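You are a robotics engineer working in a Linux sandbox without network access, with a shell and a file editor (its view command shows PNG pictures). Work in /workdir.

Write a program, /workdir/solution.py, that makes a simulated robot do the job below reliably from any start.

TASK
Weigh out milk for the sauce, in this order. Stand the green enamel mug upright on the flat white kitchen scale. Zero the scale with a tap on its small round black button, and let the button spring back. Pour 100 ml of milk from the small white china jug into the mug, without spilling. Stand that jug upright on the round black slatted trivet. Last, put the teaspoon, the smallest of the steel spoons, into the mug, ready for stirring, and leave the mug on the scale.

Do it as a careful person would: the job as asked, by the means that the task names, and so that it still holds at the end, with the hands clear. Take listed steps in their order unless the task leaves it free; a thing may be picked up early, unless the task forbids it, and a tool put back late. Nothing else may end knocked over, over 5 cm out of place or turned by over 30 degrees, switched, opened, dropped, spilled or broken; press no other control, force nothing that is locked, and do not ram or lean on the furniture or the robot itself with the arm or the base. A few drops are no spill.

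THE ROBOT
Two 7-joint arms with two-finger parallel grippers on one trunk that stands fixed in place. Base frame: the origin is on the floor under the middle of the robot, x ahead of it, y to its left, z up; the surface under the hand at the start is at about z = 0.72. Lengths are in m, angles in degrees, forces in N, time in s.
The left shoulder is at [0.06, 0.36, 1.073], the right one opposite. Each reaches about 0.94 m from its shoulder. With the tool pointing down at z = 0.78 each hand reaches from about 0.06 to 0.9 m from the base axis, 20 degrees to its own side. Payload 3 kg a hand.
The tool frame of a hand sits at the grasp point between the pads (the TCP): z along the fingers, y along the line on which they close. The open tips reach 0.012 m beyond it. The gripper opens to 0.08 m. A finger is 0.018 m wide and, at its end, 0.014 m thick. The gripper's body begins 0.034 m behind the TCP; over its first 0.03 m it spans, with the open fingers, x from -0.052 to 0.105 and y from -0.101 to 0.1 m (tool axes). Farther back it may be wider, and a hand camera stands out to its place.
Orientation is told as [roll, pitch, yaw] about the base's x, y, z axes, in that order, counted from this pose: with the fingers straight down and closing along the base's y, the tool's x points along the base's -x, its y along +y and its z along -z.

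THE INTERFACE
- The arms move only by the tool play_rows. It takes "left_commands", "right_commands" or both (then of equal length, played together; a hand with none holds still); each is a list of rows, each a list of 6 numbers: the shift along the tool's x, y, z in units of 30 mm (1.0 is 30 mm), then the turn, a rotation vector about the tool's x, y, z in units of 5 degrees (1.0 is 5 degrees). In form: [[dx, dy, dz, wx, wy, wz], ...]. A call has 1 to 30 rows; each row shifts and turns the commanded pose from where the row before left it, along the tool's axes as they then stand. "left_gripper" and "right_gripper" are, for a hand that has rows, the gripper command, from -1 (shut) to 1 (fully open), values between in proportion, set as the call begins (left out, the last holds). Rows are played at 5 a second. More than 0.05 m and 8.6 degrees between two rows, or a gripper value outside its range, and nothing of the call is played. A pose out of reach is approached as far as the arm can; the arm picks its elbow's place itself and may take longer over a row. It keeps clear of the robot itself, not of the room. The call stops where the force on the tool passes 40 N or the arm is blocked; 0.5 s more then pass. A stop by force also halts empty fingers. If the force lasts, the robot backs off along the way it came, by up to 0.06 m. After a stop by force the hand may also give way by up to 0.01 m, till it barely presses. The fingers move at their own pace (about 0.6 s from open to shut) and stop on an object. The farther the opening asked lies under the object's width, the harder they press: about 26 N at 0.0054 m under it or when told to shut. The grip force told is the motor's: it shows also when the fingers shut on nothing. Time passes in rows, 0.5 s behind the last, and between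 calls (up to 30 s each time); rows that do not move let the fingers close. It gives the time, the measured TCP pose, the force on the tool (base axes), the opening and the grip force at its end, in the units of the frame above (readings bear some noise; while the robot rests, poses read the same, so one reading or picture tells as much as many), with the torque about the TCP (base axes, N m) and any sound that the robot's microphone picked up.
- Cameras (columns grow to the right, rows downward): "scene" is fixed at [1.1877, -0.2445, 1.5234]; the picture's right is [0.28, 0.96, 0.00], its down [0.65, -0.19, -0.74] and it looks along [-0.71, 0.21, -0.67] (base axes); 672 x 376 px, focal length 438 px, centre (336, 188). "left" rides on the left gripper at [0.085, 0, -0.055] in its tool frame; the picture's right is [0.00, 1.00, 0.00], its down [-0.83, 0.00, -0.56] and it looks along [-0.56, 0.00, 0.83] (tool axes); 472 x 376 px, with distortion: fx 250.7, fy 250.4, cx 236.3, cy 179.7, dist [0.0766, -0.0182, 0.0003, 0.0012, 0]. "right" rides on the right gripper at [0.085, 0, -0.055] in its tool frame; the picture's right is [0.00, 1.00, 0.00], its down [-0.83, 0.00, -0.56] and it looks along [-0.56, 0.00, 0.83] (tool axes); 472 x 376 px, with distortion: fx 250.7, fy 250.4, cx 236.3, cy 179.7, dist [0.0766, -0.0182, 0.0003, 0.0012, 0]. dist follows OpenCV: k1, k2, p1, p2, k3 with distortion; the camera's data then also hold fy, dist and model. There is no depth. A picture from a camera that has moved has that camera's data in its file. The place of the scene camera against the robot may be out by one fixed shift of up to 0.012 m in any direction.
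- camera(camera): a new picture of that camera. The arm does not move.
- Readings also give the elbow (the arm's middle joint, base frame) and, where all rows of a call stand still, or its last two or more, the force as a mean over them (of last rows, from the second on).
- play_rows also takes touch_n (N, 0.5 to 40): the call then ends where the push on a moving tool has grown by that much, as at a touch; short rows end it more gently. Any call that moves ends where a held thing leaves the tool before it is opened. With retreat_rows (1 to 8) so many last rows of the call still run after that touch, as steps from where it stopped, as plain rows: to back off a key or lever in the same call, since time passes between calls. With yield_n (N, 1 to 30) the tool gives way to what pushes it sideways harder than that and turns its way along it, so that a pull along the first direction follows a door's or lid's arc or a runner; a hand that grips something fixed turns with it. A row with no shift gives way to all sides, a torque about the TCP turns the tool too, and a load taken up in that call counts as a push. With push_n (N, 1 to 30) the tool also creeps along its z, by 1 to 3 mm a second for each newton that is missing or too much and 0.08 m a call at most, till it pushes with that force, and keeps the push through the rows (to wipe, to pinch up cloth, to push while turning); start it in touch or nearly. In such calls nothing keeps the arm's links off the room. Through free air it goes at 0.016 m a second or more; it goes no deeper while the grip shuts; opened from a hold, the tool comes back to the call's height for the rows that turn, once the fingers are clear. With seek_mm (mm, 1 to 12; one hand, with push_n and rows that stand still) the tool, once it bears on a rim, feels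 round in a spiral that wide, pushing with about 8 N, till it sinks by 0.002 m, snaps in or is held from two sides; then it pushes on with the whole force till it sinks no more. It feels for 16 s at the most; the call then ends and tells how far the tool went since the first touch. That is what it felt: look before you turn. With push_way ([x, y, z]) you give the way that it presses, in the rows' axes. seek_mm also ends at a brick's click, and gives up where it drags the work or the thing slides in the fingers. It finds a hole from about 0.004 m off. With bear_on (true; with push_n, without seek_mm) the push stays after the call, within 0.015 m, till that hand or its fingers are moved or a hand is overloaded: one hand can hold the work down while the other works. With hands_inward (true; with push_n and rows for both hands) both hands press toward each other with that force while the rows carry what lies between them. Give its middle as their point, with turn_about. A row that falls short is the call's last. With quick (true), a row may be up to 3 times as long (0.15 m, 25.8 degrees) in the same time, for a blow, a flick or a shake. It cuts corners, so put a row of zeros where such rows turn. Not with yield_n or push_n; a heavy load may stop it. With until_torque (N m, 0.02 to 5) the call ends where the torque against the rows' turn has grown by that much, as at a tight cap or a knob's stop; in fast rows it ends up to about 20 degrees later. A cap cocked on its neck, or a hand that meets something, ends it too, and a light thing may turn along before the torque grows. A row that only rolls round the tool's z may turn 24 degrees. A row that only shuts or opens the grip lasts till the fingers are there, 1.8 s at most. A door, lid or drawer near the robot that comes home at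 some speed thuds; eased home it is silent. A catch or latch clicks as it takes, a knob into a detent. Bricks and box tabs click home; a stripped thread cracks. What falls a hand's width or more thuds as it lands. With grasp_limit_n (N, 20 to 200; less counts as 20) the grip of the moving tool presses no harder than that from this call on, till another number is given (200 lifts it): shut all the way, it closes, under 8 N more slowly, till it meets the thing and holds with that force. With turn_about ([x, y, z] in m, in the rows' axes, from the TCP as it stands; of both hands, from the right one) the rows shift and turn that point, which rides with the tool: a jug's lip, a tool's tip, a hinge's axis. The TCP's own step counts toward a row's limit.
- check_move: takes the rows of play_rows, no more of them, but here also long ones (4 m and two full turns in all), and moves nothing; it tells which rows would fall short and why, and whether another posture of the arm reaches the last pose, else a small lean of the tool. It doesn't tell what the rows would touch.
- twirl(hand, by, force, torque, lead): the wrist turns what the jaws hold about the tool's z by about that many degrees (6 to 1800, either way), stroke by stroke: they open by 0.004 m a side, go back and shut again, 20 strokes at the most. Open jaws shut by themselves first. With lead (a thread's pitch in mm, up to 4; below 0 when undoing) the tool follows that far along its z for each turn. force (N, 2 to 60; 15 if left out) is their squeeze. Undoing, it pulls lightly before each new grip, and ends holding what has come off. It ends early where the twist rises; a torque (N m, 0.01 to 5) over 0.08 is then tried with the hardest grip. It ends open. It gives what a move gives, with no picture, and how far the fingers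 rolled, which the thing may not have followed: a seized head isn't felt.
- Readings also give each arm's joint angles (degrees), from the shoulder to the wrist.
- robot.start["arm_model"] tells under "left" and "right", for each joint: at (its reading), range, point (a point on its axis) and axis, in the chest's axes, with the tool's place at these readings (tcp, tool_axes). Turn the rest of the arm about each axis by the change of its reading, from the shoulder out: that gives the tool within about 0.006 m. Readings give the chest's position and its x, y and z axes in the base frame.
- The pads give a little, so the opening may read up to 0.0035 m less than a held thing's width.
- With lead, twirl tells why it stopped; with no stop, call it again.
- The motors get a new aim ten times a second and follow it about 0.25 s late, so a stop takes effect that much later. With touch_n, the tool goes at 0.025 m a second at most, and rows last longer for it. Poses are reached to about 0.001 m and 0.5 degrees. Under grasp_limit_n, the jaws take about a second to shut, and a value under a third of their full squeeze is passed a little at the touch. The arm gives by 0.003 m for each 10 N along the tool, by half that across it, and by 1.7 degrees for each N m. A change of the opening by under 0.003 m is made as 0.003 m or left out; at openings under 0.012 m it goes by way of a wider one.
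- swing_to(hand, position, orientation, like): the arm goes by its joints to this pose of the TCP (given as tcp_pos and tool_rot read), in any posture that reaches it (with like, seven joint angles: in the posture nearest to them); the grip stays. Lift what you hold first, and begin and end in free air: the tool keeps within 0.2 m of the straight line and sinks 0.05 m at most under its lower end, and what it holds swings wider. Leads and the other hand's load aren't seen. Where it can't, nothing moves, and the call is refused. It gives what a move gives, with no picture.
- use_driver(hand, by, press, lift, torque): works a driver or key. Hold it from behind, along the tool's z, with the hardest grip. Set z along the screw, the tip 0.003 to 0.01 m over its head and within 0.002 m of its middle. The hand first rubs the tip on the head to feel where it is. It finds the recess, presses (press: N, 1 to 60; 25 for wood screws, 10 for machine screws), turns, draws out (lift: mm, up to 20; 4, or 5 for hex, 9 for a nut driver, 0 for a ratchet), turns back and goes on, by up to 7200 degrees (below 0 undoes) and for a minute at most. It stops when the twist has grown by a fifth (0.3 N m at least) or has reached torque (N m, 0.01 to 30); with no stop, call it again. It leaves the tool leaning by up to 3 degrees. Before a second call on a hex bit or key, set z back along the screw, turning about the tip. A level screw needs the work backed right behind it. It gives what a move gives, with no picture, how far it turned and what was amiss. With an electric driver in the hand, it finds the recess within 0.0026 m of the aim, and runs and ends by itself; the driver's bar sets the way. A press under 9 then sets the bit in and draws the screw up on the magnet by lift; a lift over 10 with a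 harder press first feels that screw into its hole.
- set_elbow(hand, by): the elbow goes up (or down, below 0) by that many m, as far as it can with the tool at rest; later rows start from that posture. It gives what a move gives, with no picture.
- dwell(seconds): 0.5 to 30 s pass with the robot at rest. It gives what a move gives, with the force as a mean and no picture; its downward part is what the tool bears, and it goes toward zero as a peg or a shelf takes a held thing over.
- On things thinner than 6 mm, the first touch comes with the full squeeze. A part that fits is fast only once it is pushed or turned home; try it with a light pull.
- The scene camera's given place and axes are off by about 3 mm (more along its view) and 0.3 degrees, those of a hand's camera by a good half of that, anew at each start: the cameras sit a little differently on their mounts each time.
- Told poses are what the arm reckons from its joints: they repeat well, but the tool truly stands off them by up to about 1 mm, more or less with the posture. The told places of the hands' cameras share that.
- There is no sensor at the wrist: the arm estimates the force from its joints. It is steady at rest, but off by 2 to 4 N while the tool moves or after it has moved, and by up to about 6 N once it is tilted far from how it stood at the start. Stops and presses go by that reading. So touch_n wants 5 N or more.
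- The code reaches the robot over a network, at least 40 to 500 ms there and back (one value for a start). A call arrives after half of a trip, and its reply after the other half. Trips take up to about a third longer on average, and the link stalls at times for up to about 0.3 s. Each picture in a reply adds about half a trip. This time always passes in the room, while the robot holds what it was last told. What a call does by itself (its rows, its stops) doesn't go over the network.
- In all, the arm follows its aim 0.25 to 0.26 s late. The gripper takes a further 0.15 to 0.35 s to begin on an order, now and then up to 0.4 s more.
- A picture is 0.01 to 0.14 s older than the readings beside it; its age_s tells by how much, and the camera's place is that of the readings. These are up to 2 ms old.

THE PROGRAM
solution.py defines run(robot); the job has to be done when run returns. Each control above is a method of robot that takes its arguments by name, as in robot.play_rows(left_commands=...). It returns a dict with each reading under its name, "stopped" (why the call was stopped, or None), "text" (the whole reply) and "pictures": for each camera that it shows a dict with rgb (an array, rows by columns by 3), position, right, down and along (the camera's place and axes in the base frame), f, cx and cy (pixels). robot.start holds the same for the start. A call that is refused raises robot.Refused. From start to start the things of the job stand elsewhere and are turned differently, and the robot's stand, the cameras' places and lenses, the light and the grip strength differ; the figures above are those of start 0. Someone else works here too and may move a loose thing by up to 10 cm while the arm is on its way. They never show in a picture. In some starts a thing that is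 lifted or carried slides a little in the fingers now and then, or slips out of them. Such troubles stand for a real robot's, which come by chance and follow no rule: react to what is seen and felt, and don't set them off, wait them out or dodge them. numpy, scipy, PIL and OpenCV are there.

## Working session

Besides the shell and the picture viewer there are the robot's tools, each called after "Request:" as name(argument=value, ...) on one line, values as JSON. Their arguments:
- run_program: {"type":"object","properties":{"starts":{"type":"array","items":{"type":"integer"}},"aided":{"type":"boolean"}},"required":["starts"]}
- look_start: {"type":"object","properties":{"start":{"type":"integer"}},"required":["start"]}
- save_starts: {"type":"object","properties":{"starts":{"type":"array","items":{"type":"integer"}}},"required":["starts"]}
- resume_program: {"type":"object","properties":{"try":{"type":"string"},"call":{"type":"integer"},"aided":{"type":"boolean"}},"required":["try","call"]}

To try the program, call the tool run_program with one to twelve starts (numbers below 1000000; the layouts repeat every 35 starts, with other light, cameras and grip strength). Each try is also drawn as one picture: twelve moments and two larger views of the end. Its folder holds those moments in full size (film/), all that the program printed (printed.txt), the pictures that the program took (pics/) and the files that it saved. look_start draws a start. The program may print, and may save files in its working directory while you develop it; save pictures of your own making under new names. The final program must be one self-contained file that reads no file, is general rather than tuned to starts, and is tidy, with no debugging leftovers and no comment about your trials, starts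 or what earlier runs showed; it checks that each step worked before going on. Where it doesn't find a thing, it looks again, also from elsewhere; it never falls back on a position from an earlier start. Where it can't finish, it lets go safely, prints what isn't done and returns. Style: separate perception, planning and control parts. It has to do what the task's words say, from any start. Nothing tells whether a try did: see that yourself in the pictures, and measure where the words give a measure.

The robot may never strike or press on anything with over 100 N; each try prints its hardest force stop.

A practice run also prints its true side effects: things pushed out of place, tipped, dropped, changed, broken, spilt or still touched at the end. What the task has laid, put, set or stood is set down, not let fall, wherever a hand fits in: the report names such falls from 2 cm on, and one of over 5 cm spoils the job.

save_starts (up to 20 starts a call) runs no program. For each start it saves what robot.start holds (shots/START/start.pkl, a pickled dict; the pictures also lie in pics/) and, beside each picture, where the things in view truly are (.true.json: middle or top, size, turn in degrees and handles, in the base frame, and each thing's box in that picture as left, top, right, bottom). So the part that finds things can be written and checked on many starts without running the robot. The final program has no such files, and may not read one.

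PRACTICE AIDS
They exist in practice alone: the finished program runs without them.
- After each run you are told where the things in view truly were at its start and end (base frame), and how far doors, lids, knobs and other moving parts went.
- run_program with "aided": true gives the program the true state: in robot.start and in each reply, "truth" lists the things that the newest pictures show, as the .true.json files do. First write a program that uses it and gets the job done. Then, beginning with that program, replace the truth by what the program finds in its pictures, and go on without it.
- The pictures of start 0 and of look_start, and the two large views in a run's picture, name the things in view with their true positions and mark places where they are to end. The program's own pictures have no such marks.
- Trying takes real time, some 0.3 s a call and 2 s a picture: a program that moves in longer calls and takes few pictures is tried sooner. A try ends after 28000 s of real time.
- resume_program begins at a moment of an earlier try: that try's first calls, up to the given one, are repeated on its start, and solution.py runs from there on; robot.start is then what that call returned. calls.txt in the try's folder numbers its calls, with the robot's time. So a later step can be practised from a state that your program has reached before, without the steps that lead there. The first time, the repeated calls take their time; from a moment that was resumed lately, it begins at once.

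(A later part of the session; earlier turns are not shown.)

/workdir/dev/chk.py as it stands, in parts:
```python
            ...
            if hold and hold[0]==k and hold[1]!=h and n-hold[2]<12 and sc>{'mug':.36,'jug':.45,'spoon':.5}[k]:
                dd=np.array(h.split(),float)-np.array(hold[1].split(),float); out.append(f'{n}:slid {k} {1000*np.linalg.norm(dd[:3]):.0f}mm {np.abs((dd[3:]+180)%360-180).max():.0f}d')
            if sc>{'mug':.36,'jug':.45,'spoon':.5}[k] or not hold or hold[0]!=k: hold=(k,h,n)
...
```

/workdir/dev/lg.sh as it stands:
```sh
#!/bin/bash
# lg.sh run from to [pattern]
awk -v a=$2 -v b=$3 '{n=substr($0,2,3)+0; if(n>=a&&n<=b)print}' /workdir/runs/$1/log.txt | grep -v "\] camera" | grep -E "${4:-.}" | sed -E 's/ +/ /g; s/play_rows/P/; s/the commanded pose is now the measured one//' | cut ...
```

Request:
run_program(starts=[37,38,40,41,43,50,52,55,58,60,62,68], aided=true)

```text
start 37: the program ran to its end; ended at 494 s after 286 calls; force stops 0; side effects: spilled 8 ml or g; something was spilt; picture: runs/013_start37/film.png
truly, at the start (base frame, m): enamel mug middle [0.412, 0.072, 0.76], turned 117.0 degrees; kitchen scale pan top [0.743, 0.145, 0.738], turned -90.0 degrees; kitchen scale tare button middle [0.639, 0.09, 0.739], slid to -0.0 (shut 0.0, open 0.002); milk jug middle [0.367, -0.09, 0.77], turned -114.0 degrees; trivet top [0.447, -0.326, 0.738], turned 138.0 degrees; teaspoon middle [0.399, 0.33, 0.727], turned 122.0 degrees; groundnut bowl middle [0.675, -0.05, 0.754], turned 180.0 degrees; trivet middle [0.447, -0.326, 0.729], turned 138.0 degrees; ladle middle [0.76, 0.4, 0.764], turned 180.0 degrees; salt dish middle [0.785, -0.22, 0.743], turned 180.0 degrees
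truly, at the end (base frame, m): enamel mug middle [0.733, 0.155, 0.778], turned 119.0 degrees; kitchen scale pan top [0.743, 0.145, 0.738], turned -90.0 degrees; kitchen scale tare button middle [0.639, 0.09, 0.739], slid to -0.0 (shut 0.0, open 0.002); milk jug middle [0.465, -0.324, 0.788], turned 1.0 degrees; teaspoon middle [0.748, 0.132, 0.793], turned 122.0 degrees; trivet middle [0.447, -0.326, 0.729], turned 138.0 degrees
truly, parts that move: kitchen scale tare button slides from 0 (shut) to 2 (open) mm: -0 at the start, -0 to -0 on the way, -0 at the end; dial turns from 0 (shut) to 355 (open) degrees: 0 at the start, 0 to 0 on the way, 0 at the end
[95] Trying again: the jug slipped out.
[229] Trying again: the spoon slipped out.
[247] Trying again: the fingers missed the spoon.
left: [] milk 102 t 494.3 calls 286 cpu 104

start 38: the program ran to its end; ended at 181 s after 66 calls; force stops 0; side effects: mug green tipped; picture: runs/013_start38/film.png
truly, at the start (base frame, m): enamel mug middle [0.507, 0.169, 0.76], turned -43.0 degrees; kitchen scale pan top [0.843, 0.045, 0.738], turned -90.0 degrees; kitchen scale tare button middle [0.739, -0.01, 0.739], slid to -0.0 (shut 0.0, open 0.002); milk jug middle [0.548, -0.136, 0.77], turned -133.0 degrees; trivet top [0.561, -0.372, 0.738], turned -139.0 degrees; teaspoon middle [0.595, 0.276, 0.727], turned -172.0 degrees; trivet middle [0.561, -0.372, 0.729], turned -139.0 degrees; groundnut bowl middle [0.775, -0.15, 0.754], turned 180.0 degrees
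truly, at the end (base frame, m): enamel mug middle [0.686, 0.236, 0.755], turned -68.0 degrees; kitchen scale pan top [0.843, 0.045, 0.738], turned -90.0 degrees; kitchen scale tare button middle [0.739, -0.01, 0.739], slid to -0.0 (shut 0.0, open 0.002); milk jug middle [0.548, -0.136, 0.77], turned -133.0 degrees; trivet top [0.561, -0.372, 0.738], turned -139.0 degrees; teaspoon middle [0.587, 0.285, 0.727], turned -166.0 degrees
truly, parts that move: kitchen scale tare button slides from 0 (shut) to 2 (open) mm: -0 at the start, -0 to -0 on the way, -0 at the end
[27] Trying again: the mug slipped out.
[66] Stopped: cannot find the mug. Not done: stand the mug on the scale; zero the scale; pour 100 ml of milk; stand the jug on the trivet; put the teaspoon into the mug; see that all is in place.
left: ['stand the mug on the scale', 'zero the scale', 'pour 100 ml of milk', 'stand the jug on the trivet', 'put the teaspoon into the mug', 'see that all is in place'] milk 0 t 181.0 calls 66 cpu 89

start 40: the program ran to its end; ended at 514 s after 275 calls; force stops 0; side effects: none; picture: runs/013_start40/film.png
truly, at the start (base frame, m): enamel mug middle [0.365, 0.213, 0.76], turned 144.0 degrees; kitchen scale pan top [0.643, 0.145, 0.738], turned -90.0 degrees; kitchen scale tare button middle [0.539, 0.09, 0.739], slid to -0.0 (shut 0.0, open 0.002); milk jug middle [0.492, -0.208, 0.77], turned 19.0 degrees; trivet top [0.391, -0.453, 0.738], turned 115.0 degrees; teaspoon middle [0.462, 0.369, 0.727], turned -93.0 degrees; ladle middle [0.66, 0.4, 0.764], turned 180.0 degrees; serving spoon middle [0.66, 0.3, 0.731], turned 180.0 degrees; groundnut bowl middle [0.575, -0.05, 0.754], turned 180.0 degrees; kitchen scale middle [0.625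, 0.145, 0.729], turned -90.0 degrees; salt dish middle [0.685, -0.22, 0.743], turned 180.0 degrees; mortar middle [0.725, -0.075, 0.765], turned 180.0 degrees; bowl of boiled managu middle [0.655, -0.4, 0.76], turned 180.0 degrees; utensil crock middle [0.9, 0.27, 0.8], turned 180.0 degrees; pestle middle [0.775, 0.13, 0.739], turned -85.0 degrees
truly, at the end (base frame, m): enamel mug middle [0.629, 0.157, 0.778], turned 125.0 degrees; kitchen scale pan top [0.643, 0.145, 0.738], turned -90.0 degrees; kitchen scale tare button middle [0.539, 0.09, 0.739], slid to -0.0 (shut 0.0, open 0.002); milk jug middle [0.372, -0.456, 0.788], turned -160.0 degrees; trivet top [0.391, -0.453, 0.738], turned 115.0 degrees; teaspoon middle [0.631, 0.156, 0.794], turned -59.0 degrees; trivet middle [0.391, -0.453, 0.729], turned 115.0 degrees; ladle middle [0.66, 0.4, 0.764], turned 180.0 degrees
truly, parts that move: kitchen scale tare button slides from 0 (shut) to 2 (open) mm: -0 at the start, -0 to -0 on the way, -0 at the end; dial turns from 0 (shut) to 355 (open) degrees: 0 at the start, 0 to 0 on the way, 0 at the end; front left ring knob turns from 0 (shut) to 160 (open) degrees: 0 at the start, 0 to 0 on the way, 0 at the end
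[196] Trying again: the fingers missed the spoon.
left: [] milk 102 t 513.8 calls 275 cpu 112

start 41: the program ran to its end; ended at 295 s after 145 calls; force stops 0; side effects: none; picture: runs/013_start41/film.png
truly, at the start (base frame, m): enamel mug middle [0.266, 0.133, 0.76], turned -99.0 degrees; kitchen scale pan top [0.643, 0.195, 0.738], turned -90.0 degrees; kitchen scale tare button middle [0.539, 0.14, 0.739], slid to -0.0 (shut 0.0, open 0.002); milk jug middle [0.413, 0.049, 0.77], turned -94.0 degrees; trivet top [0.38, -0.248, 0.738], turned -176.0 degrees; teaspoon middle [0.274, 0.546, 0.727], turned 74.0 degrees; mortar middle [0.725, -0.025, 0.765], turned 180.0 degrees; groundnut bowl middle [0.575, 0.0, 0.754], turned 180.0 degrees; salt dish middle [0.685, -0.17, 0.743], turned 180.0 degrees; pestle middle [0.775, 0.18, 0.739], turned -85.0 degrees; kitchen scale middle [0.625, 0.195, 0.729], turned -90.0 degrees; ladle middle [0.66, 0.45, 0.764], turned 180.0 degrees; serving spoon middle [0.66, 0.35, 0.731], turned 180.0 degrees
truly, at the end (base frame, m): enamel mug middle [0.625, 0.208, 0.778], turned 129.0 degrees; kitchen scale pan top [0.643, 0.195, 0.738], turned -90.0 degrees; kitchen scale tare button middle [0.539, 0.14, 0.739], slid to -0.0 (shut 0.0, open 0.002); milk jug middle [0.426, 0.065, 0.77], turned -21.0 degrees; trivet top [0.38, -0.248, 0.738], turned -176.0 degrees; teaspoon middle [0.274, 0.546, 0.727], turned 74.0 degrees; ladle middle [0.66, 0.45, 0.764], turned 180.0 degrees; trivet middle [0.38, -0.248, 0.729], turned -176.0 degrees; front left ring knob middle [0.567, -0.605, 0.767], turned to 0.0 degrees (shut 0.0, open 160.0)
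truly, parts that move: kitchen scale tare button slides from 0 (shut) to 2 (open) mm: -0 at the start, -0 to -0 on the way, -0 at the end; front left ring knob turns from 0 (shut) to 160 (open) degrees: 0 at the start, 0 to 0 on the way, 0 at the end; dial turns from 0 (shut) to 355 (open) degrees: 0 at the start, 0 to 0 on the way, 0 at the end
[93] Trying again: the jug slipped out.
[111] Trying again: the jug is not where it was.
[125] Trying again: the jug is not where it was.
[136] Trying again: the arms find no way there.
[145] Trying again: the arms find no way there.
[145] Stopped: it went wrong too often. Not done: pour 100 ml of milk; stand the jug on the trivet; put the teaspoon into the mug; see that all is in place.
left: ['pour 100 ml of milk', 'stand the jug on the trivet', 'put the teaspoon into the mug', 'see that all is in place'] milk 0 t 294.8 calls 145 cpu 57

start 43: the program ran to its end; ended at 133 s after 40 calls; force stops 0; side effects: none; picture: runs/013_start43/film.png
truly, at the start (base frame, m): enamel mug middle [0.492, 0.074, 0.76], turned 74.0 degrees; kitchen scale pan top [0.843, 0.045, 0.738], turned -90.0 degrees; kitchen scale tare button middle [0.739, -0.01, 0.739], slid to -0.0 (shut 0.0, open 0.002); milk jug middle [0.582, -0.145, 0.77], turned -112.0 degrees; trivet top [0.509, -0.458, 0.738], turned 116.0 degrees; teaspoon middle [0.555, 0.336, 0.727], turned 156.0 degrees; groundnut bowl middle [0.775, -0.15, 0.754], turned 180.0 degrees; trivet middle [0.509, -0.458, 0.729], turned 116.0 degrees; salt dish middle [0.885, -0.32, 0.743], turned 180.0 degrees; mortar middle [0.925, -0.175, 0.765], turned 180.0 degrees; ladle middle [0.86, 0.3, 0.764], turned 180.0 degrees; bowl of boiled managu middle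 [0.855, -0.5, 0.76], turned 180.0 degrees; serving spoon middle [0.86, 0.2, 0.731], turned 180.0 degrees
truly, at the end (base frame, m): enamel mug middle [0.867, 0.043, 0.778], turned 123.0 degrees; kitchen scale pan top [0.843, 0.045, 0.738], turned -90.0 degrees; kitchen scale tare button middle [0.739, -0.01, 0.739], slid to -0.0 (shut 0.0, open 0.002); milk jug middle [0.582, -0.145, 0.77], turned -112.0 degrees; trivet top [0.509, -0.458, 0.738], turned 116.0 degrees; teaspoon middle [0.555, 0.336, 0.727], turned 156.0 degrees; trivet middle [0.509, -0.458, 0.729], turned 116.0 degrees
truly, parts that move: kitchen scale tare button slides from 0 (shut) to 2 (open) mm: -0 at the start, -0 to -0 on the way, -0 at the end
[38] Trying again: the mug is not where it was.
[38] Trying again: the arms find no way there.
[38] Trying again: the arms find no way there.
[38] Trying again: the arms find no way there.
[38] Trying again: the arms find no way there.
[38] Stopped: it went wrong too often. Not done: stand the mug on the scale; zero the scale; pour 100 ml of milk; stand the jug on the trivet; put the teaspoon into the mug; see that all is in place.
left: ['stand the mug on the scale', 'zero the scale', 'pour 100 ml of milk', 'stand the jug on the trivet', 'put the teaspoon into the mug', 'see that all is in place'] milk 0 t 132.7 calls 40 cpu 95

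start 50: the program ran to its end; ended at 309 s after 115 calls; force stops 0; side effects: none; picture: runs/013_start50/film.png
truly, at the start (base frame, m): enamel mug middle [0.348, 0.216, 0.76], turned -93.0 degrees; kitchen scale pan top [0.693, 0.195, 0.738], turned -90.0 degrees; kitchen scale tare button middle [0.589, 0.14, 0.739], slid to -0.0 (shut 0.0, open 0.002); milk jug middle [0.372, -0.246, 0.77], turned -76.0 degrees; trivet top [0.484, -0.43, 0.738], turned 7.0 degrees; teaspoon middle [0.326, 0.473, 0.727], turned 82.0 degrees; ladle middle [0.71, 0.45, 0.764], turned 180.0 degrees; serving spoon middle [0.71, 0.35, 0.731], turned 180.0 degrees; groundnut bowl middle [0.625, 0.0, 0.754], turned 180.0 degrees; kitchen scale middle [0.675, 0.195, 0.729], turned -90.0 degrees; mortar middle [0.775, -0.025, 0.765], turned 180.0 degrees; salt dish middle [0.735, -0.17, 0.743], turned 180.0 degrees
truly, at the end (base frame, m): enamel mug middle [0.348, 0.216, 0.76], turned -93.0 degrees; kitchen scale pan top [0.693, 0.195, 0.738], turned -90.0 degrees; kitchen scale tare button middle [0.589, 0.14, 0.739], slid to -0.0 (shut 0.0, open 0.002); milk jug middle [0.372, -0.246, 0.77], turned -76.0 degrees; trivet top [0.484, -0.43, 0.738], turned 7.0 degrees; trivet middle [0.484, -0.43, 0.729], turned 7.0 degrees
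truly, parts that move: kitchen scale tare button slides from 0 (shut) to 2 (open) mm: -0 at the start, -0 to -0 on the way, -0 at the end
[13] Trying again: the mug is not in view.
[38] Trying again: the mug is not in view.
[63] Trying again: the mug is not in view.
[88] Trying again: the mug is not in view.
[113] Trying again: the mug is not in view.
[113] Stopped: it went wrong too often. Not done: stand the mug on the scale; zero the scale; pour 100 ml of milk; stand the jug on the trivet; put the teaspoon into the mug; see that all is in place.
left: ['stand the mug on the scale', 'zero the scale', 'pour 100 ml of milk', 'stand the jug on the trivet', 'put the teaspoon into the mug', 'see that all is in place'] milk 0 t 308.9 calls 115 cpu 106

start 52: the program ran to its end; ended at 577 s after 341 calls; force stops 0; side effects: none; picture: runs/013_start52/film.png
truly, at the start (base frame, m): enamel mug middle [0.378, 0.078, 0.76], turned -83.0 degrees; kitchen scale pan top [0.643, 0.095, 0.738], turned -90.0 degrees; kitchen scale tare button middle [0.539, 0.04, 0.739], slid to -0.0 (shut 0.0, open 0.002); milk jug middle [0.347, -0.165, 0.77], turned 80.0 degrees; trivet top [0.408, -0.505, 0.738], turned -70.0 degrees; teaspoon middle [0.375, 0.417, 0.727], turned -7.0 degrees; groundnut bowl middle [0.575, -0.1, 0.754], turned 180.0 degrees; ladle middle [0.66, 0.35, 0.764], turned 180.0 degrees; serving spoon middle [0.66, 0.25, 0.731], turned 180.0 degrees; kitchen scale middle [0.625, 0.095, 0.729], turned -90.0 degrees; salt dish middle [0.685, -0.27, 0.743], turned 180.0 degrees; mortar middle [0.725, -0.125, 0.765], turned 180.0 degrees; bowl of boiled managu middle [0.655, -0.45, 0.76], turned 180.0 degrees; trivet middle [0.408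, -0.505, 0.729], turned -70.0 degrees
truly, at the end (base frame, m): enamel mug middle [0.63, 0.105, 0.778], turned 116.0 degrees; kitchen scale pan top [0.643, 0.095, 0.738], turned -90.0 degrees; kitchen scale tare button middle [0.539, 0.04, 0.739], slid to -0.0 (shut 0.0, open 0.002); milk jug middle [0.42, -0.524, 0.788], turned -60.0 degrees; trivet top [0.408, -0.505, 0.738], turned -70.0 degrees; teaspoon middle [0.319, -0.071, 0.727], turned 5.0 degrees; trivet middle [0.408, -0.505, 0.729], turned -70.0 degrees
truly, parts that move: kitchen scale tare button slides from 0 (shut) to 2 (open) mm: -0 at the start, -0 to -0 on the way, -0 at the end; dial turns from 0 (shut) to 355 (open) degrees: 0 at the start, 0 to 0 on the way, 0 at the end; front left ring knob turns from 0 (shut) to 160 (open) degrees: 0 at the start, 0 to 0 on the way, 0 at the end
[254] Trying again: the arms find no way there.
[278] Trying again: the spoon slipped out.
[292] Trying again: the arms find no way there.
[309] Trying again: the spoon is not in view.
[338] Trying again: the fingers missed the spoon.
[338] Stopped: it went wrong too often. Not done: put the teaspoon into the mug; see that all is in place.
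left: ['put the teaspoon into the mug', 'see that all is in place'] milk 102 t 576.8 calls 341 cpu 119

start 55: the program ran to its end; ended at 432 s after 250 calls; force stops 0; side effects: none; picture: runs/013_start55/film.png
truly, at the start (base frame, m): enamel mug middle [0.415, 0.244, 0.76], turned 168.0 degrees; kitchen scale pan top [0.793, 0.095, 0.738], turned -90.0 degrees; kitchen scale tare button middle [0.689, 0.04, 0.739], slid to -0.0 (shut 0.0, open 0.002); milk jug middle [0.707, -0.256, 0.77], turned -89.0 degrees; trivet top [0.454, -0.417, 0.738], turned -3.0 degrees; teaspoon middle [0.487, 0.358, 0.727], turned 155.0 degrees; groundnut bowl middle [0.725, -0.1, 0.754], turned 180.0 degrees; ladle middle [0.81, 0.35, 0.764], turned 180.0 degrees; serving spoon middle [0.81, 0.25, 0.731], turned 180.0 degrees
truly, at the end (base frame, m): enamel mug middle [0.77, 0.111, 0.778], turned 122.0 degrees; kitchen scale pan top [0.793, 0.095, 0.738], turned -90.0 degrees; kitchen scale tare button middle [0.689, 0.04, 0.739], slid to -0.0 (shut 0.0, open 0.002); milk jug middle [0.468, -0.415, 0.788], turned 0.0 degrees; teaspoon middle [0.789, 0.094, 0.794], turned 159.0 degrees; trivet middle [0.454, -0.417, 0.729], turned -3.0 degrees
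truly, parts that move: kitchen scale tare button slides from 0 (shut) to 2 (open) mm: -0 at the start, -0 to -0 on the way, -0 at the end; dial turns from 0 (shut) to 355 (open) degrees: 0 at the start, 0 to 0 on the way, 0 at the end
left: [] milk 102 t 432.1 calls 250 cpu 82

start 58: the program ran to its end; ended at 461 s after 251 calls; force stops 0; side effects: none; picture: runs/013_start58/film.png
truly, at the start (base frame, m): enamel mug middle [0.383, 0.238, 0.76], turned 105.0 degrees; kitchen scale pan top [0.643, 0.195, 0.738], turned -90.0 degrees; kitchen scale tare button middle [0.539, 0.14, 0.739], slid to -0.0 (shut 0.0, open 0.002); milk jug middle [0.428, -0.22, 0.77], turned 161.0 degrees; trivet top [0.385, -0.414, 0.738], turned 38.0 degrees; teaspoon middle [0.378, 0.458, 0.727], turned 5.0 degrees; ladle middle [0.66, 0.45, 0.764], turned 180.0 degrees; serving spoon middle [0.66, 0.35, 0.731], turned 180.0 degrees; kitchen scale middle [0.625, 0.195, 0.729], turned -90.0 degrees; groundnut bowl middle [0.575, 0.0, 0.754], turned 180.0 degrees; pestle middle [0.775, 0.18, 0.739], turned -85.0 degrees
truly, at the end (base frame, m): enamel mug middle [0.628, 0.209, 0.778], turned 129.0 degrees; kitchen scale pan top [0.643, 0.195, 0.738], turned -90.0 degrees; kitchen scale tare button middle [0.539, 0.14, 0.739], slid to -0.0 (shut 0.0, open 0.002); milk jug middle [0.401, -0.413, 0.788], turned 0.0 degrees; trivet top [0.385, -0.414, 0.738], turned 38.0 degrees; teaspoon middle [0.301, -0.001, 0.727], turned 0.0 degrees; trivet middle [0.385, -0.414, 0.729], turned 38.0 degrees; ladle middle [0.66, 0.45, 0.764], turned 180.0 degrees
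truly, parts that move: kitchen scale tare button slides from 0 (shut) to 2 (open) mm: -0 at the start, -0 to -0 on the way, -0 at the end; dial turns from 0 (shut) to 355 (open) degrees: 0 at the start, 0 to 0 on the way, 0 at the end; front left ring knob turns from 0 (shut) to 160 (open) degrees: 0 at the start, 0 to 0 on the way, 0 at the end
[215] Trying again: the arms find no way there.
[224] Trying again: the arms find no way there.
[233] Trying again: the arms find no way there.
[242] Trying again: the arms find no way there.
[251] Trying again: the arms find no way there.
[251] Stopped: it went wrong too often. Not done: put the teaspoon into the mug; see that all is in place.
left: ['put the teaspoon into the mug', 'see that all is in place'] milk 103 t 460.6 calls 251 cpu 102

start 60: the program ran to its end; ended at 453 s after 265 calls; force stops 2, the hardest at 52 N; side effects: none; picture: runs/013_start60/film.png
truly, at the start (base frame, m): enamel mug middle [0.344, 0.096, 0.76], turned -29.0 degrees; kitchen scale pan top [0.643, 0.195, 0.738], turned -90.0 degrees; kitchen scale tare button middle [0.539, 0.14, 0.739], slid to -0.0 (shut 0.0, open 0.002); milk jug middle [0.294, -0.169, 0.77], turned -168.0 degrees; trivet top [0.318, -0.333, 0.738], turned -178.0 degrees; teaspoon middle [0.288, 0.536, 0.727], turned 0.0 degrees; ladle middle [0.66, 0.45, 0.764], turned 180.0 degrees; serving spoon middle [0.66, 0.35, 0.731], turned 180.0 degrees; groundnut bowl middle [0.575, 0.0, 0.754], turned 180.0 degrees; kitchen scale middle [0.625, 0.195, 0.729], turned -90.0 degrees; salt dish middle [0.685, -0.17, 0.743], turned 180.0 degrees; mortar middle [0.725, -0.025, 0.765], turned 180.0 degrees; bowl of boiled managu middle [0.655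, -0.35, 0.76], turned 180.0 degrees
truly, at the end (base frame, m): enamel mug middle [0.634, 0.213, 0.778], turned 120.0 degrees; kitchen scale pan top [0.643, 0.195, 0.738], turned -90.0 degrees; kitchen scale tare button middle [0.539, 0.14, 0.739], slid to -0.0 (shut 0.0, open 0.002); milk jug middle [0.333, -0.33, 0.788], turned 20.0 degrees; trivet top [0.318, -0.333, 0.738], turned -178.0 degrees; teaspoon middle [0.633, 0.19, 0.794], turned 59.0 degrees; trivet middle [0.318, -0.333, 0.729], turned -178.0 degrees; ladle middle [0.66, 0.45, 0.764], turned 180.0 degrees
truly, parts that move: kitchen scale tare button slides from 0 (shut) to 2 (open) mm: -0 at the start, -0 to -0 on the way, -0 at the end; front left ring knob turns from 0 (shut) to 160 (open) degrees: 0 at the start, 0 to 0 on the way, 0 at the end; dial turns from 0 (shut) to 355 (open) degrees: 0 at the start, 0 to 0 on the way, 0 at the end
left: [] milk 104 t 452.5 calls 265 cpu 107

start 62: the program ran to its end; ended at 476 s after 264 calls; force stops 0; side effects: none; picture: runs/013_start62/film.png
truly, at the start (base frame, m): enamel mug middle [0.489, 0.116, 0.76], turned -142.0 degrees; kitchen scale pan top [0.843, 0.145, 0.738], turned -90.0 degrees; kitchen scale tare button middle [0.739, 0.09, 0.739], slid to -0.0 (shut 0.0, open 0.002); milk jug middle [0.459, -0.219, 0.77], turned 58.0 degrees; trivet top [0.583, -0.476, 0.738], turned -18.0 degrees; teaspoon middle [0.528, 0.484, 0.727], turned 142.0 degrees; groundnut bowl middle [0.775, -0.05, 0.754], turned 180.0 degrees; salt dish middle [0.885, -0.22, 0.743], turned 180.0 degrees; mortar middle [0.925, -0.075, 0.765], turned 180.0 degrees; ladle middle [0.86, 0.4, 0.764], turned 180.0 degrees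; serving spoon middle [0.86, 0.3, 0.731], turned 180.0 degrees; bowl of boiled managu middle [0.855, -0.4, 0.76], turned 180.0 degrees
truly, at the end (base frame, m): enamel mug middle [0.812, 0.163, 0.778], turned 121.0 degrees; kitchen scale pan top [0.843, 0.145, 0.738], turned -90.0 degrees; kitchen scale tare button middle [0.739, 0.09, 0.739], slid to -0.0 (shut 0.0, open 0.002); milk jug middle [0.597, -0.474, 0.788], turned 0.0 degrees; teaspoon middle [0.83, 0.142, 0.794], turned 140.0 degrees
truly, parts that move: kitchen scale tare button slides from 0 (shut) to 2 (open) mm: -0 at the start, -0 to -0 on the way, -0 at the end; dial turns from 0 (shut) to 355 (open) degrees: 0 at the start, 0 to 0 on the way, 0 at the end; left table drawer slides from 0 (shut) to 320 (open) mm: 0 at the start, 0 to 0 on the way, 0 at the end; front left ring knob turns from 0 (shut) to 160 (open) degrees: 0 at the start, 0 to 0 on the way, 0 at the end; right table drawer slides from 0 (shut) to 320 (open) mm: -0 at the start, -0 to -0 on the way, -0 at the end
[78] Trying again: the jug slipped out.
left: [] milk 103 t 476.3 calls 264 cpu 80

start 68: the program ran to its end; ended at 483 s after 221 calls; force stops 0; side effects: none; picture: runs/013_start68/film.png
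truly, at the start (base frame, m): enamel mug middle [0.518, 0.165, 0.76], turned -43.0 degrees; kitchen scale pan top [0.743, 0.145, 0.738], turned -90.0 degrees; kitchen scale tare button middle [0.639, 0.09, 0.739], slid to -0.0 (shut 0.0, open 0.002); milk jug middle [0.488, 0.003, 0.77], turned -42.0 degrees; trivet top [0.495, -0.332, 0.738], turned -76.0 degrees; teaspoon middle [0.362, 0.42, 0.727], turned -63.0 degrees; groundnut bowl middle [0.675, -0.05, 0.754], turned 180.0 degrees; salt dish middle [0.785, -0.22, 0.743], turned 180.0 degrees; mortar middle [0.825, -0.075, 0.765], turned 180.0 degrees; trivet middle [0.495, -0.332, 0.729], turned -76.0 degrees; bowl of boiled managu middle [0.755, -0.4, 0.76], turned 180.0 degrees; ladle middle [0.76, 0.4, 0.764], turned 180.0 degrees; serving spoon middle [0.76, 0.3, 0.731], turned 180.0 degrees
truly, at the end (base frame, m): enamel mug middle [0.73, 0.158, 0.778], turned 121.0 degrees; kitchen scale pan top [0.743, 0.145, 0.738], turned -90.0 degrees; kitchen scale tare button middle [0.639, 0.09, 0.739], slid to -0.0 (shut 0.0, open 0.002); milk jug middle [0.513, -0.329, 0.788], turned 0.0 degrees; teaspoon middle [0.744, 0.156, 0.794], turned -120.0 degrees; trivet middle [0.495, -0.332, 0.729], turned -76.0 degrees
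truly, parts that move: kitchen scale tare button slides from 0 (shut) to 2 (open) mm: -0 at the start, -0 to -0 on the way, -0 at the end; dial turns from 0 (shut) to 355 (open) degrees: 0 at the start, 0 to 0 on the way, 0 at the end; front left ring knob turns from 0 (shut) to 160 (open) degrees: 0 at the start, 0 to 0 on the way, 0 at the end
left: [] milk 104 t 483.1 calls 221 cpu 99
```

```bash
cd /workdir/dev; sed -i "s/out.append(f'{n}:slid {k} {1000\*np.linalg.norm(dd\[:3\]):.0f}mm {np.abs((dd\[3:\]+180)%360-180).max():.0f}d')/out+=[f'{n}:slid {k} {1000*np.linalg.norm(dd[:3]):.0f}mm {np.abs((dd[3:]+180)%360-180).max():.0f}d']*bool(np.linalg.norm(dd[:3])>0.0007)/" chk.py; W=250; export W; for a in "37 88 95" "37 222 229" "38 17 27" "41 86 93" "52 272 278" "62 72 78"; do set -- $a; echo "== $1"; ./lg.sh 013_start$1 $2 $3 | sed -E 's/ q \[[^]]*\]//; s/\{[^}]*gripper[^}]*\}/G/'; done
```

```text
== 37
[ 88 206.7] HOLD jug 0.84 [ 0.0013 -0. 0.0833 0. -0.9635 0. ] err [-0.5 -0.9 2.8] [ 0.3 0.9 -0.1] tilt 0
[ 89 208.5] P left 4 {} -> [0.4189, 0.0001, 0.8201, 0.3, -0.1, 179.9] w 0.061 g 28.7 F [2.3, 0.2, -3.0] 
[ 90 208.5] HOLD jug 0.98 [ 0.0013 -0. 0.0833 -0. -0.9635 0. ] err [-0.1 -1.3 2.8] [ 0.3 0.9 -0.1] tilt 0
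[ 91 212.9] P left 16 {} -> [0.4195, 0.0007, 0.8795, 0.2, 0.0, 180.0] w 0.0 g 22.7 F [3.8, -0.6, 0.2] STOP stopped in row 9 (left hand): the held thing left the tool; 
[ 91 212.9] move short [ 0.0002 0.0003 -0.047 0.2 0. 0.1309]
[ 92 214.6] dwell right 0 {'seconds': 1.0} -> [0.3604, -0.4501, 1.1303, 19.7, 13.8, 0.0] w 0.08 g 0.2 F [-0.1, -0.2, -1.9] 
[ 94 216.9] P left 4 G -> [0.4194, 0.0007, 0.8792, 0.1, 0.0, 180.0] w 0.0798 g 0.1 F [3.2, -0.6, 0.1] 
[ 95 219.9] P left 12 {} -> [0.4195, 0.0013, 0.9791, 0.1, 0.0, 180.0] w 0.0798 g 0.0 F [1.2, -0.8, 0.9] 
[ 95 219.9] PRINT Trying again: the jug slipped out.
== 37
[222 382.3] HOLD spoon 0.79 [ -0.0501 0. 0.0149 0. 20. -180. ] err [ 1.6 -2.5 0.8] [ 0.1 0.1 -0.1] tilt 0
[223 386.6] P left 16 {} -> [0.4284, 0.2856, 0.8541, -0.1, 19.9, -58.1] w 0.0082 g 28.9 F [1.4, 0.4, 1.0] 
[224 386.6] HOLD spoon 0.79 [ -0.0501 0. 0.0149 0. 20. -180. ] err [ 1.9 -2.9 1.2] [0.1 0.1 0.9] tilt 0
[225 388.8] P left 15 {} -> [0.5064, 0.241, 0.875, -0.3, 7.4, -58.7] w 0.0 g 22.7 F [2.9, -0.4, 1.5] STOP stopped in row 7 (left hand): the held thing left the tool; 
[225 388.8] move short [-0.0948 0.0547 -0.0239 -0.3 15.4 0.3965]
[226 390.4] dwell right 0 {'seconds': 1.0} -> [0.3604, -0.45, 1.1304, 19.8, 14.0, 0.0] w 0.08 g 0.0 F [-0.5, 0.5, -0.6] 
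[228 392.4] P left 4 G -> [0.5064, 0.2409, 0.8749, -0.2, 7.3, -58.6] w 0.0301 g 0.0 F [1.9, 0.7, 1.2] 
[229 395.4] P left 12 {} -> [0.5091, 0.2372, 0.9749, -0.2, 7.3, -58.6] w 0.0301 g 0.0 F [1.4, 0.2, 0.0] 
[229 395.4] PRINT Trying again: the spoon slipped out.
== 38
[ 17 59.9] P left 4 G -> [0.5347, 0.1952, 0.7842, -0.1, 0.2, -74.6] w 0.0032 g 36.7 F [-0.8, 0.0, -0.2] 
[ 18 59.9] HOLD mug 0.55 [ 0.0199 0.0335 0.0718 0. -1.3227 -30. ] err [-0.4 1.9 -7.5] [0.7 1.4 5.4] tilt 0
[ 19 62.0] P left 4 {} -> [0.5345, 0.1949, 0.7974, 0.2, 0.2, -74.5] w 0.0032 g 37.0 F [0.8, 0.9, -2.4] 
[ 20 62.0] HOLD mug 0.7 [ 0.0199 0.0335 0.0718 0. -1.3227 -30. ] err [-0.2 1.6 -6.5] [0.9 1.2 5.5] tilt 1
[ 21 66.6] P left 16 {} -> [0.5344, 0.1953, 0.9042, 0.2, 0.2, -74.5] w 0.0029 g 36.8 F [0.4, -0.3, -2.8] 
[ 22 66.6] HOLD mug 0.68 [ 0.0199 0.0335 0.0718 0. -1.3227 -30. ] err [-0.1 1.2 -5.7] [0.9 1.2 4.5] tilt 1
[ 23 69.5] P left 13 {} -> [0.6101, 0.1736, 0.9039, 0.2, 0.2, -28.1] w 0.0 g 28.8 F [0.2, 0.2, -0.6] STOP stopped in row 8 (left hand): the held thing left the tool; 
[ 23 69.5] move short [ -0.0469 0.0152 -0.0001 0.2 0.2 -28.25 ]
[ 24 71.3] dwell right 0 {'seconds': 1.0} -> [0.3602, -0.4495, 1.1296, 19.9, 14.4, -0.3] w 0.08 g 0.1 F [1.0, 2.7, 0.9] 
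[ 26 73.4] P left 4 G -> [0.6101, 0.1733, 0.9043, 0.2, 0.2, -28.2] w 0.04 g 0.1 F [0.2, 0.0, -0.5] 
[ 27 76.5] P left 12 {} -> [0.61, 0.1736, 1.0039, 0.2, 0.2, -28.2] w 0.04 g 0.1 F [0.1, 1.6, -0.2] 
[ 27 76.5] PRINT Trying again: the mug slipped out.
== 41
[ 86 187.0] HOLD jug 0.78 [-0.0003 0. 0.0841 -0. -0.1263 0. ] err [ 0.1 -0.2 2.5] [-0.1 0.2 -0. ] tilt 0
[ 87 188.9] P right 4 {} -> [0.413, 0.0663, 0.82, -0.1, 0.1, 85.9] w 0.0609 g 28.9 F [-0.2, 0.0, -4.5] 
[ 88 188.9] HOLD jug 0.88 [-0.0003 0. 0.0841 -0. -0.1263 0. ] err [-0.1 -0.2 2.9] [-0.1 0.2 -0.1] tilt 0
[ 89 192.5] P right 16 {} -> [0.4133, 0.0662, 0.8579, 0.1, 0.2, 86.0] w 0.0 g 23.3 F [-0.8, 0.0, -0.5] STOP stopped in row 6 (right hand): the held thing left the tool; 
[ 89 192.5] move short [ 0.0007 -0.0015 -0.0686 0.1 0.2 -0.037 ]
[ 90 194.2] dwell right 0 {'seconds': 1.0} -> [0.4131, 0.0661, 0.8577, 0.1, 0.3, 86.0] w 0.0 g 22.3 F [-1.1, 0.0, -0.4] 
[ 92 196.5] P right 4 G -> [0.4132, 0.0661, 0.8577, 0.1, 0.3, 86.0] w 0.0799 g 0.1 F [-1.0, 0.0, -0.4] 
[ 93 199.5] P right 12 {} -> [0.4135, 0.0668, 0.9582, 0.1, 0.2, 86.0] w 0.0799 g 0.1 F [-0.9, 0.3, -0.4] 
[ 93 199.5] PRINT Trying again: the jug slipped out.
== 52
[272 451.2] P left 10 {'touch_n': 8} -> [0.247, 0.0002, 0.7352, 0.0, 20.0, -179.0] w 0.0297 g 0.1 F [0.7, 0.7, 2.1] 
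[273 453.0] P left 4 G -> [0.2468, -0.0002, 0.7394, -0.5, 19.6, -179.3] w 0.0024 g 25.6 F [1.2, 3.0, 15.4] 
[274 453.0] HOLD spoon 0.13 [ -0.042 0. 0.0126 0. 22.1744 -180. ] err [-8.8 -7.5 13.9] [ 0.5 2.6 -1.1] tilt 52
[275 454.6] P left 4 {} -> [0.2472, 0.0006, 0.7486, -0.3, 19.6, -179.1] w 0.0011 g 26.2 F [0.4, 0.7, 0.7] 
[277 456.4] P left 4 G -> [0.247, 0.0, 0.7486, -0.1, 19.9, -179.1] w 0.0301 g 0.0 F [0.9, 0.8, 1.1] 
[278 459.4] P left 12 {} -> [0.2348, -0.0001, 0.8467, 0.0, 19.9, -179.1] w 0.0301 g 0.1 F [1.1, 1.6, -1.2] 
[278 459.4] PRINT Trying again: the spoon slipped out.
== 62
[ 72 162.2] P left 4 {} -> [0.4466, -0.235, 0.8206, -0.4, -0.2, -122.5] w 0.0611 g 43.3 F [0.1, -0.5, -5.8] 
[ 73 162.2] HOLD jug 1.04 [ 0. 0. 0.0865 -0. -0. -0. ] err [-2.8 -2.1 0.1] [-0.4 -0.2 -0.5] tilt 0
[ 74 165.9] P left 16 {} -> [0.4471, -0.2351, 0.8752, -0.1, -0.2, -122.5] w 0.0036 g 0.0 F [-0.2, 0.8, 0.4] STOP stopped in row 9 (left hand): the held thing left the tool; 
[ 74 165.9] move short [ 0.0001 0.0004 -0.0513 -0.1 -0.2 0.0695]
[ 75 167.7] dwell right 0 {'seconds': 1.0} -> [0.3595, -0.4491, 1.1293, 20.3, 14.0, 0.3] w 0.0799 g 0.1 F [1.0, -1.8, 2.0] 
[ 77 170.3] P left 4 G -> [0.4475, -0.2348, 0.875, -0.1, -0.2, -122.5] w 0.0799 g 0.0 F [0.0, 1.4, -0.4] 
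[ 78 173.4] P left 12 {} -> [0.4475, -0.2346, 0.9755, -0.1, -0.2, -122.4] w 0.0799 g 0.0 F [-0.5, 0.7, 0.2] 
[ 78 173.4] PRINT Trying again: the jug slipped out.
```

```bash
cd /workdir/dev; python chk.py 013 | cut -c1-620
```

```text
013_start37 READ 140,0,4,15,27,39,55,71,84,91,96,101,102,126 | 34:see mug 0.43 2mm 1d; 38:see mug 0.43 2mm 2d; 91:STOP  stopped in row 9 (left hand): the held thing left the tool;; 91:short [ 0.0002  0.0003 -0.047   0.2     0.      0.1309]; 225:STOP  stopped in row 7 (left hand): the held thing left the tool;; 225:short [-0.0948  0.0547 -0.0239 -0.3    15.4     0.3965]
013_start38 READ  | 10:see spoon 0.58 929mm 71d; 23:STOP  stopped in row 8 (left hand): the held thing left the tool;; 23:short [ -0.0469   0.0152  -0.0001   0.2      0.2    -28; 30:see mug 0.25 58mm 143d; 34:see mug 0.3 8mm 164d; 38:see mug 0.2 3mm 55d; 48:see mug 0.23 6mm 121d; 54:see mug 0.22 5mm 92d; 60:see mug 0.22 5mm 92d; 66:see mug 0.22 5mm 92d
013_start40 READ None,140,None,140,None,0,None,0,6,16,28,42,57,73,86,93,98,101,102,None,102,None,102,None,126 | 110:slid jug 2mm 1d; 188:cost 11.5; 221:slid spoon 7mm 2d
013_start41 READ None,140,None,140,None,0,None,0,None,0,None,0,None,0,None,0 | 89:STOP  stopped in row 6 (right hand): the held thing left the tool; 89:short [ 0.0007 -0.0015 -0.0686  0.1     0.2    -0.037 ]
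013_start43 READ  | 
013_start50 READ  | 13:see mug 0.2 1mm 1d; 17:see mug 0.27 5mm 4d; 21:see mug 0.26 4mm 3d; 25:see mug 0.24 5mm 2d; 38:see mug 0.2 2mm 2d; 42:see mug 0.27 5mm 4d; 46:see mug 0.26 4mm 3d; 50:see mug 0.23 5mm 2d; 63:see mug 0.2 2mm 3d; 67:see mug 0.27 5mm 4d; 71:see mug 0.26 4mm 3d; 75:see mug 0.24 5mm 1d; 88:see mug 0.2 1mm 0d; 92:see mug 0.27 4mm 4d; 96:see mug 0.26 4mm 3d; 100:see mug 0.24 5mm 2d; 113:see mug 0.18 2mm 3d
013_start52 READ None,140,None,140,None,0,None,0,3,11,21,34,48,64,78,90,96,99,100,101,102,None,102,None,102,None,102,None,102,None,102 | 55:inpl mug False 0.26/0.16/0.47; 239:slid spoon 4mm 4d; 309:see spoon 0.51 16mm 166d
013_start55 READ 140,0,2,11,23,36,50,65,80,91,97,101,102,126 | 226:slid spoon 6mm 3d
013_start58 READ None,140,None,140,None,0,None,0,3,14,26,39,54,69,85,92,97,99,102,103,None,103,None,103,None,103,None,103,None,103 | 109:slid jug 2mm 0d; 200:slid spoon 6mm 20d
013_start60 READ None,140,None,140,None,0,None,0,2,11,21,33,47,62,78,88,94,97,98,100,102,104,None,104,None,128 | 55:inpl mug False 0.15/0.15/0.41; 55:see mug 0.38 2mm 0d; 186:STOP  stopped in row 4 (right hand): the force on the tool passed; 186:short [-0.0036  0.0084 -0.1021 -5.7    -1.4     0.2   ]; 187:refused; 188:STOP  stopped in row 4 (right hand): the force on the tool passed; 188:short [  -0.0528   -0.7677   -0.0765    9.2     -16.6  ; 189:short [-0.0021 -0.0006 -0.0166  0.8     0.      0.5   ]; 190:refused; 191:short [  -0.0556   -0.7678   -0.0075   10.7     -16.7  
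013_start62 READ None,140,None,140,0,8,19,32,47,62,78,89,96,100,102,103,None,103,None,127 | 54:see scale 0.55 3mm 0d; 74:STOP  stopped in row 9 (left hand): the held thing left the tool;; 74:short [ 0.0001  0.0004 -0.0513 -0.1    -0.2     0.0695]
013_start68 READ 140,0,4,14,26,41,54,70,87,95,100,101,103,104,128 | 
```

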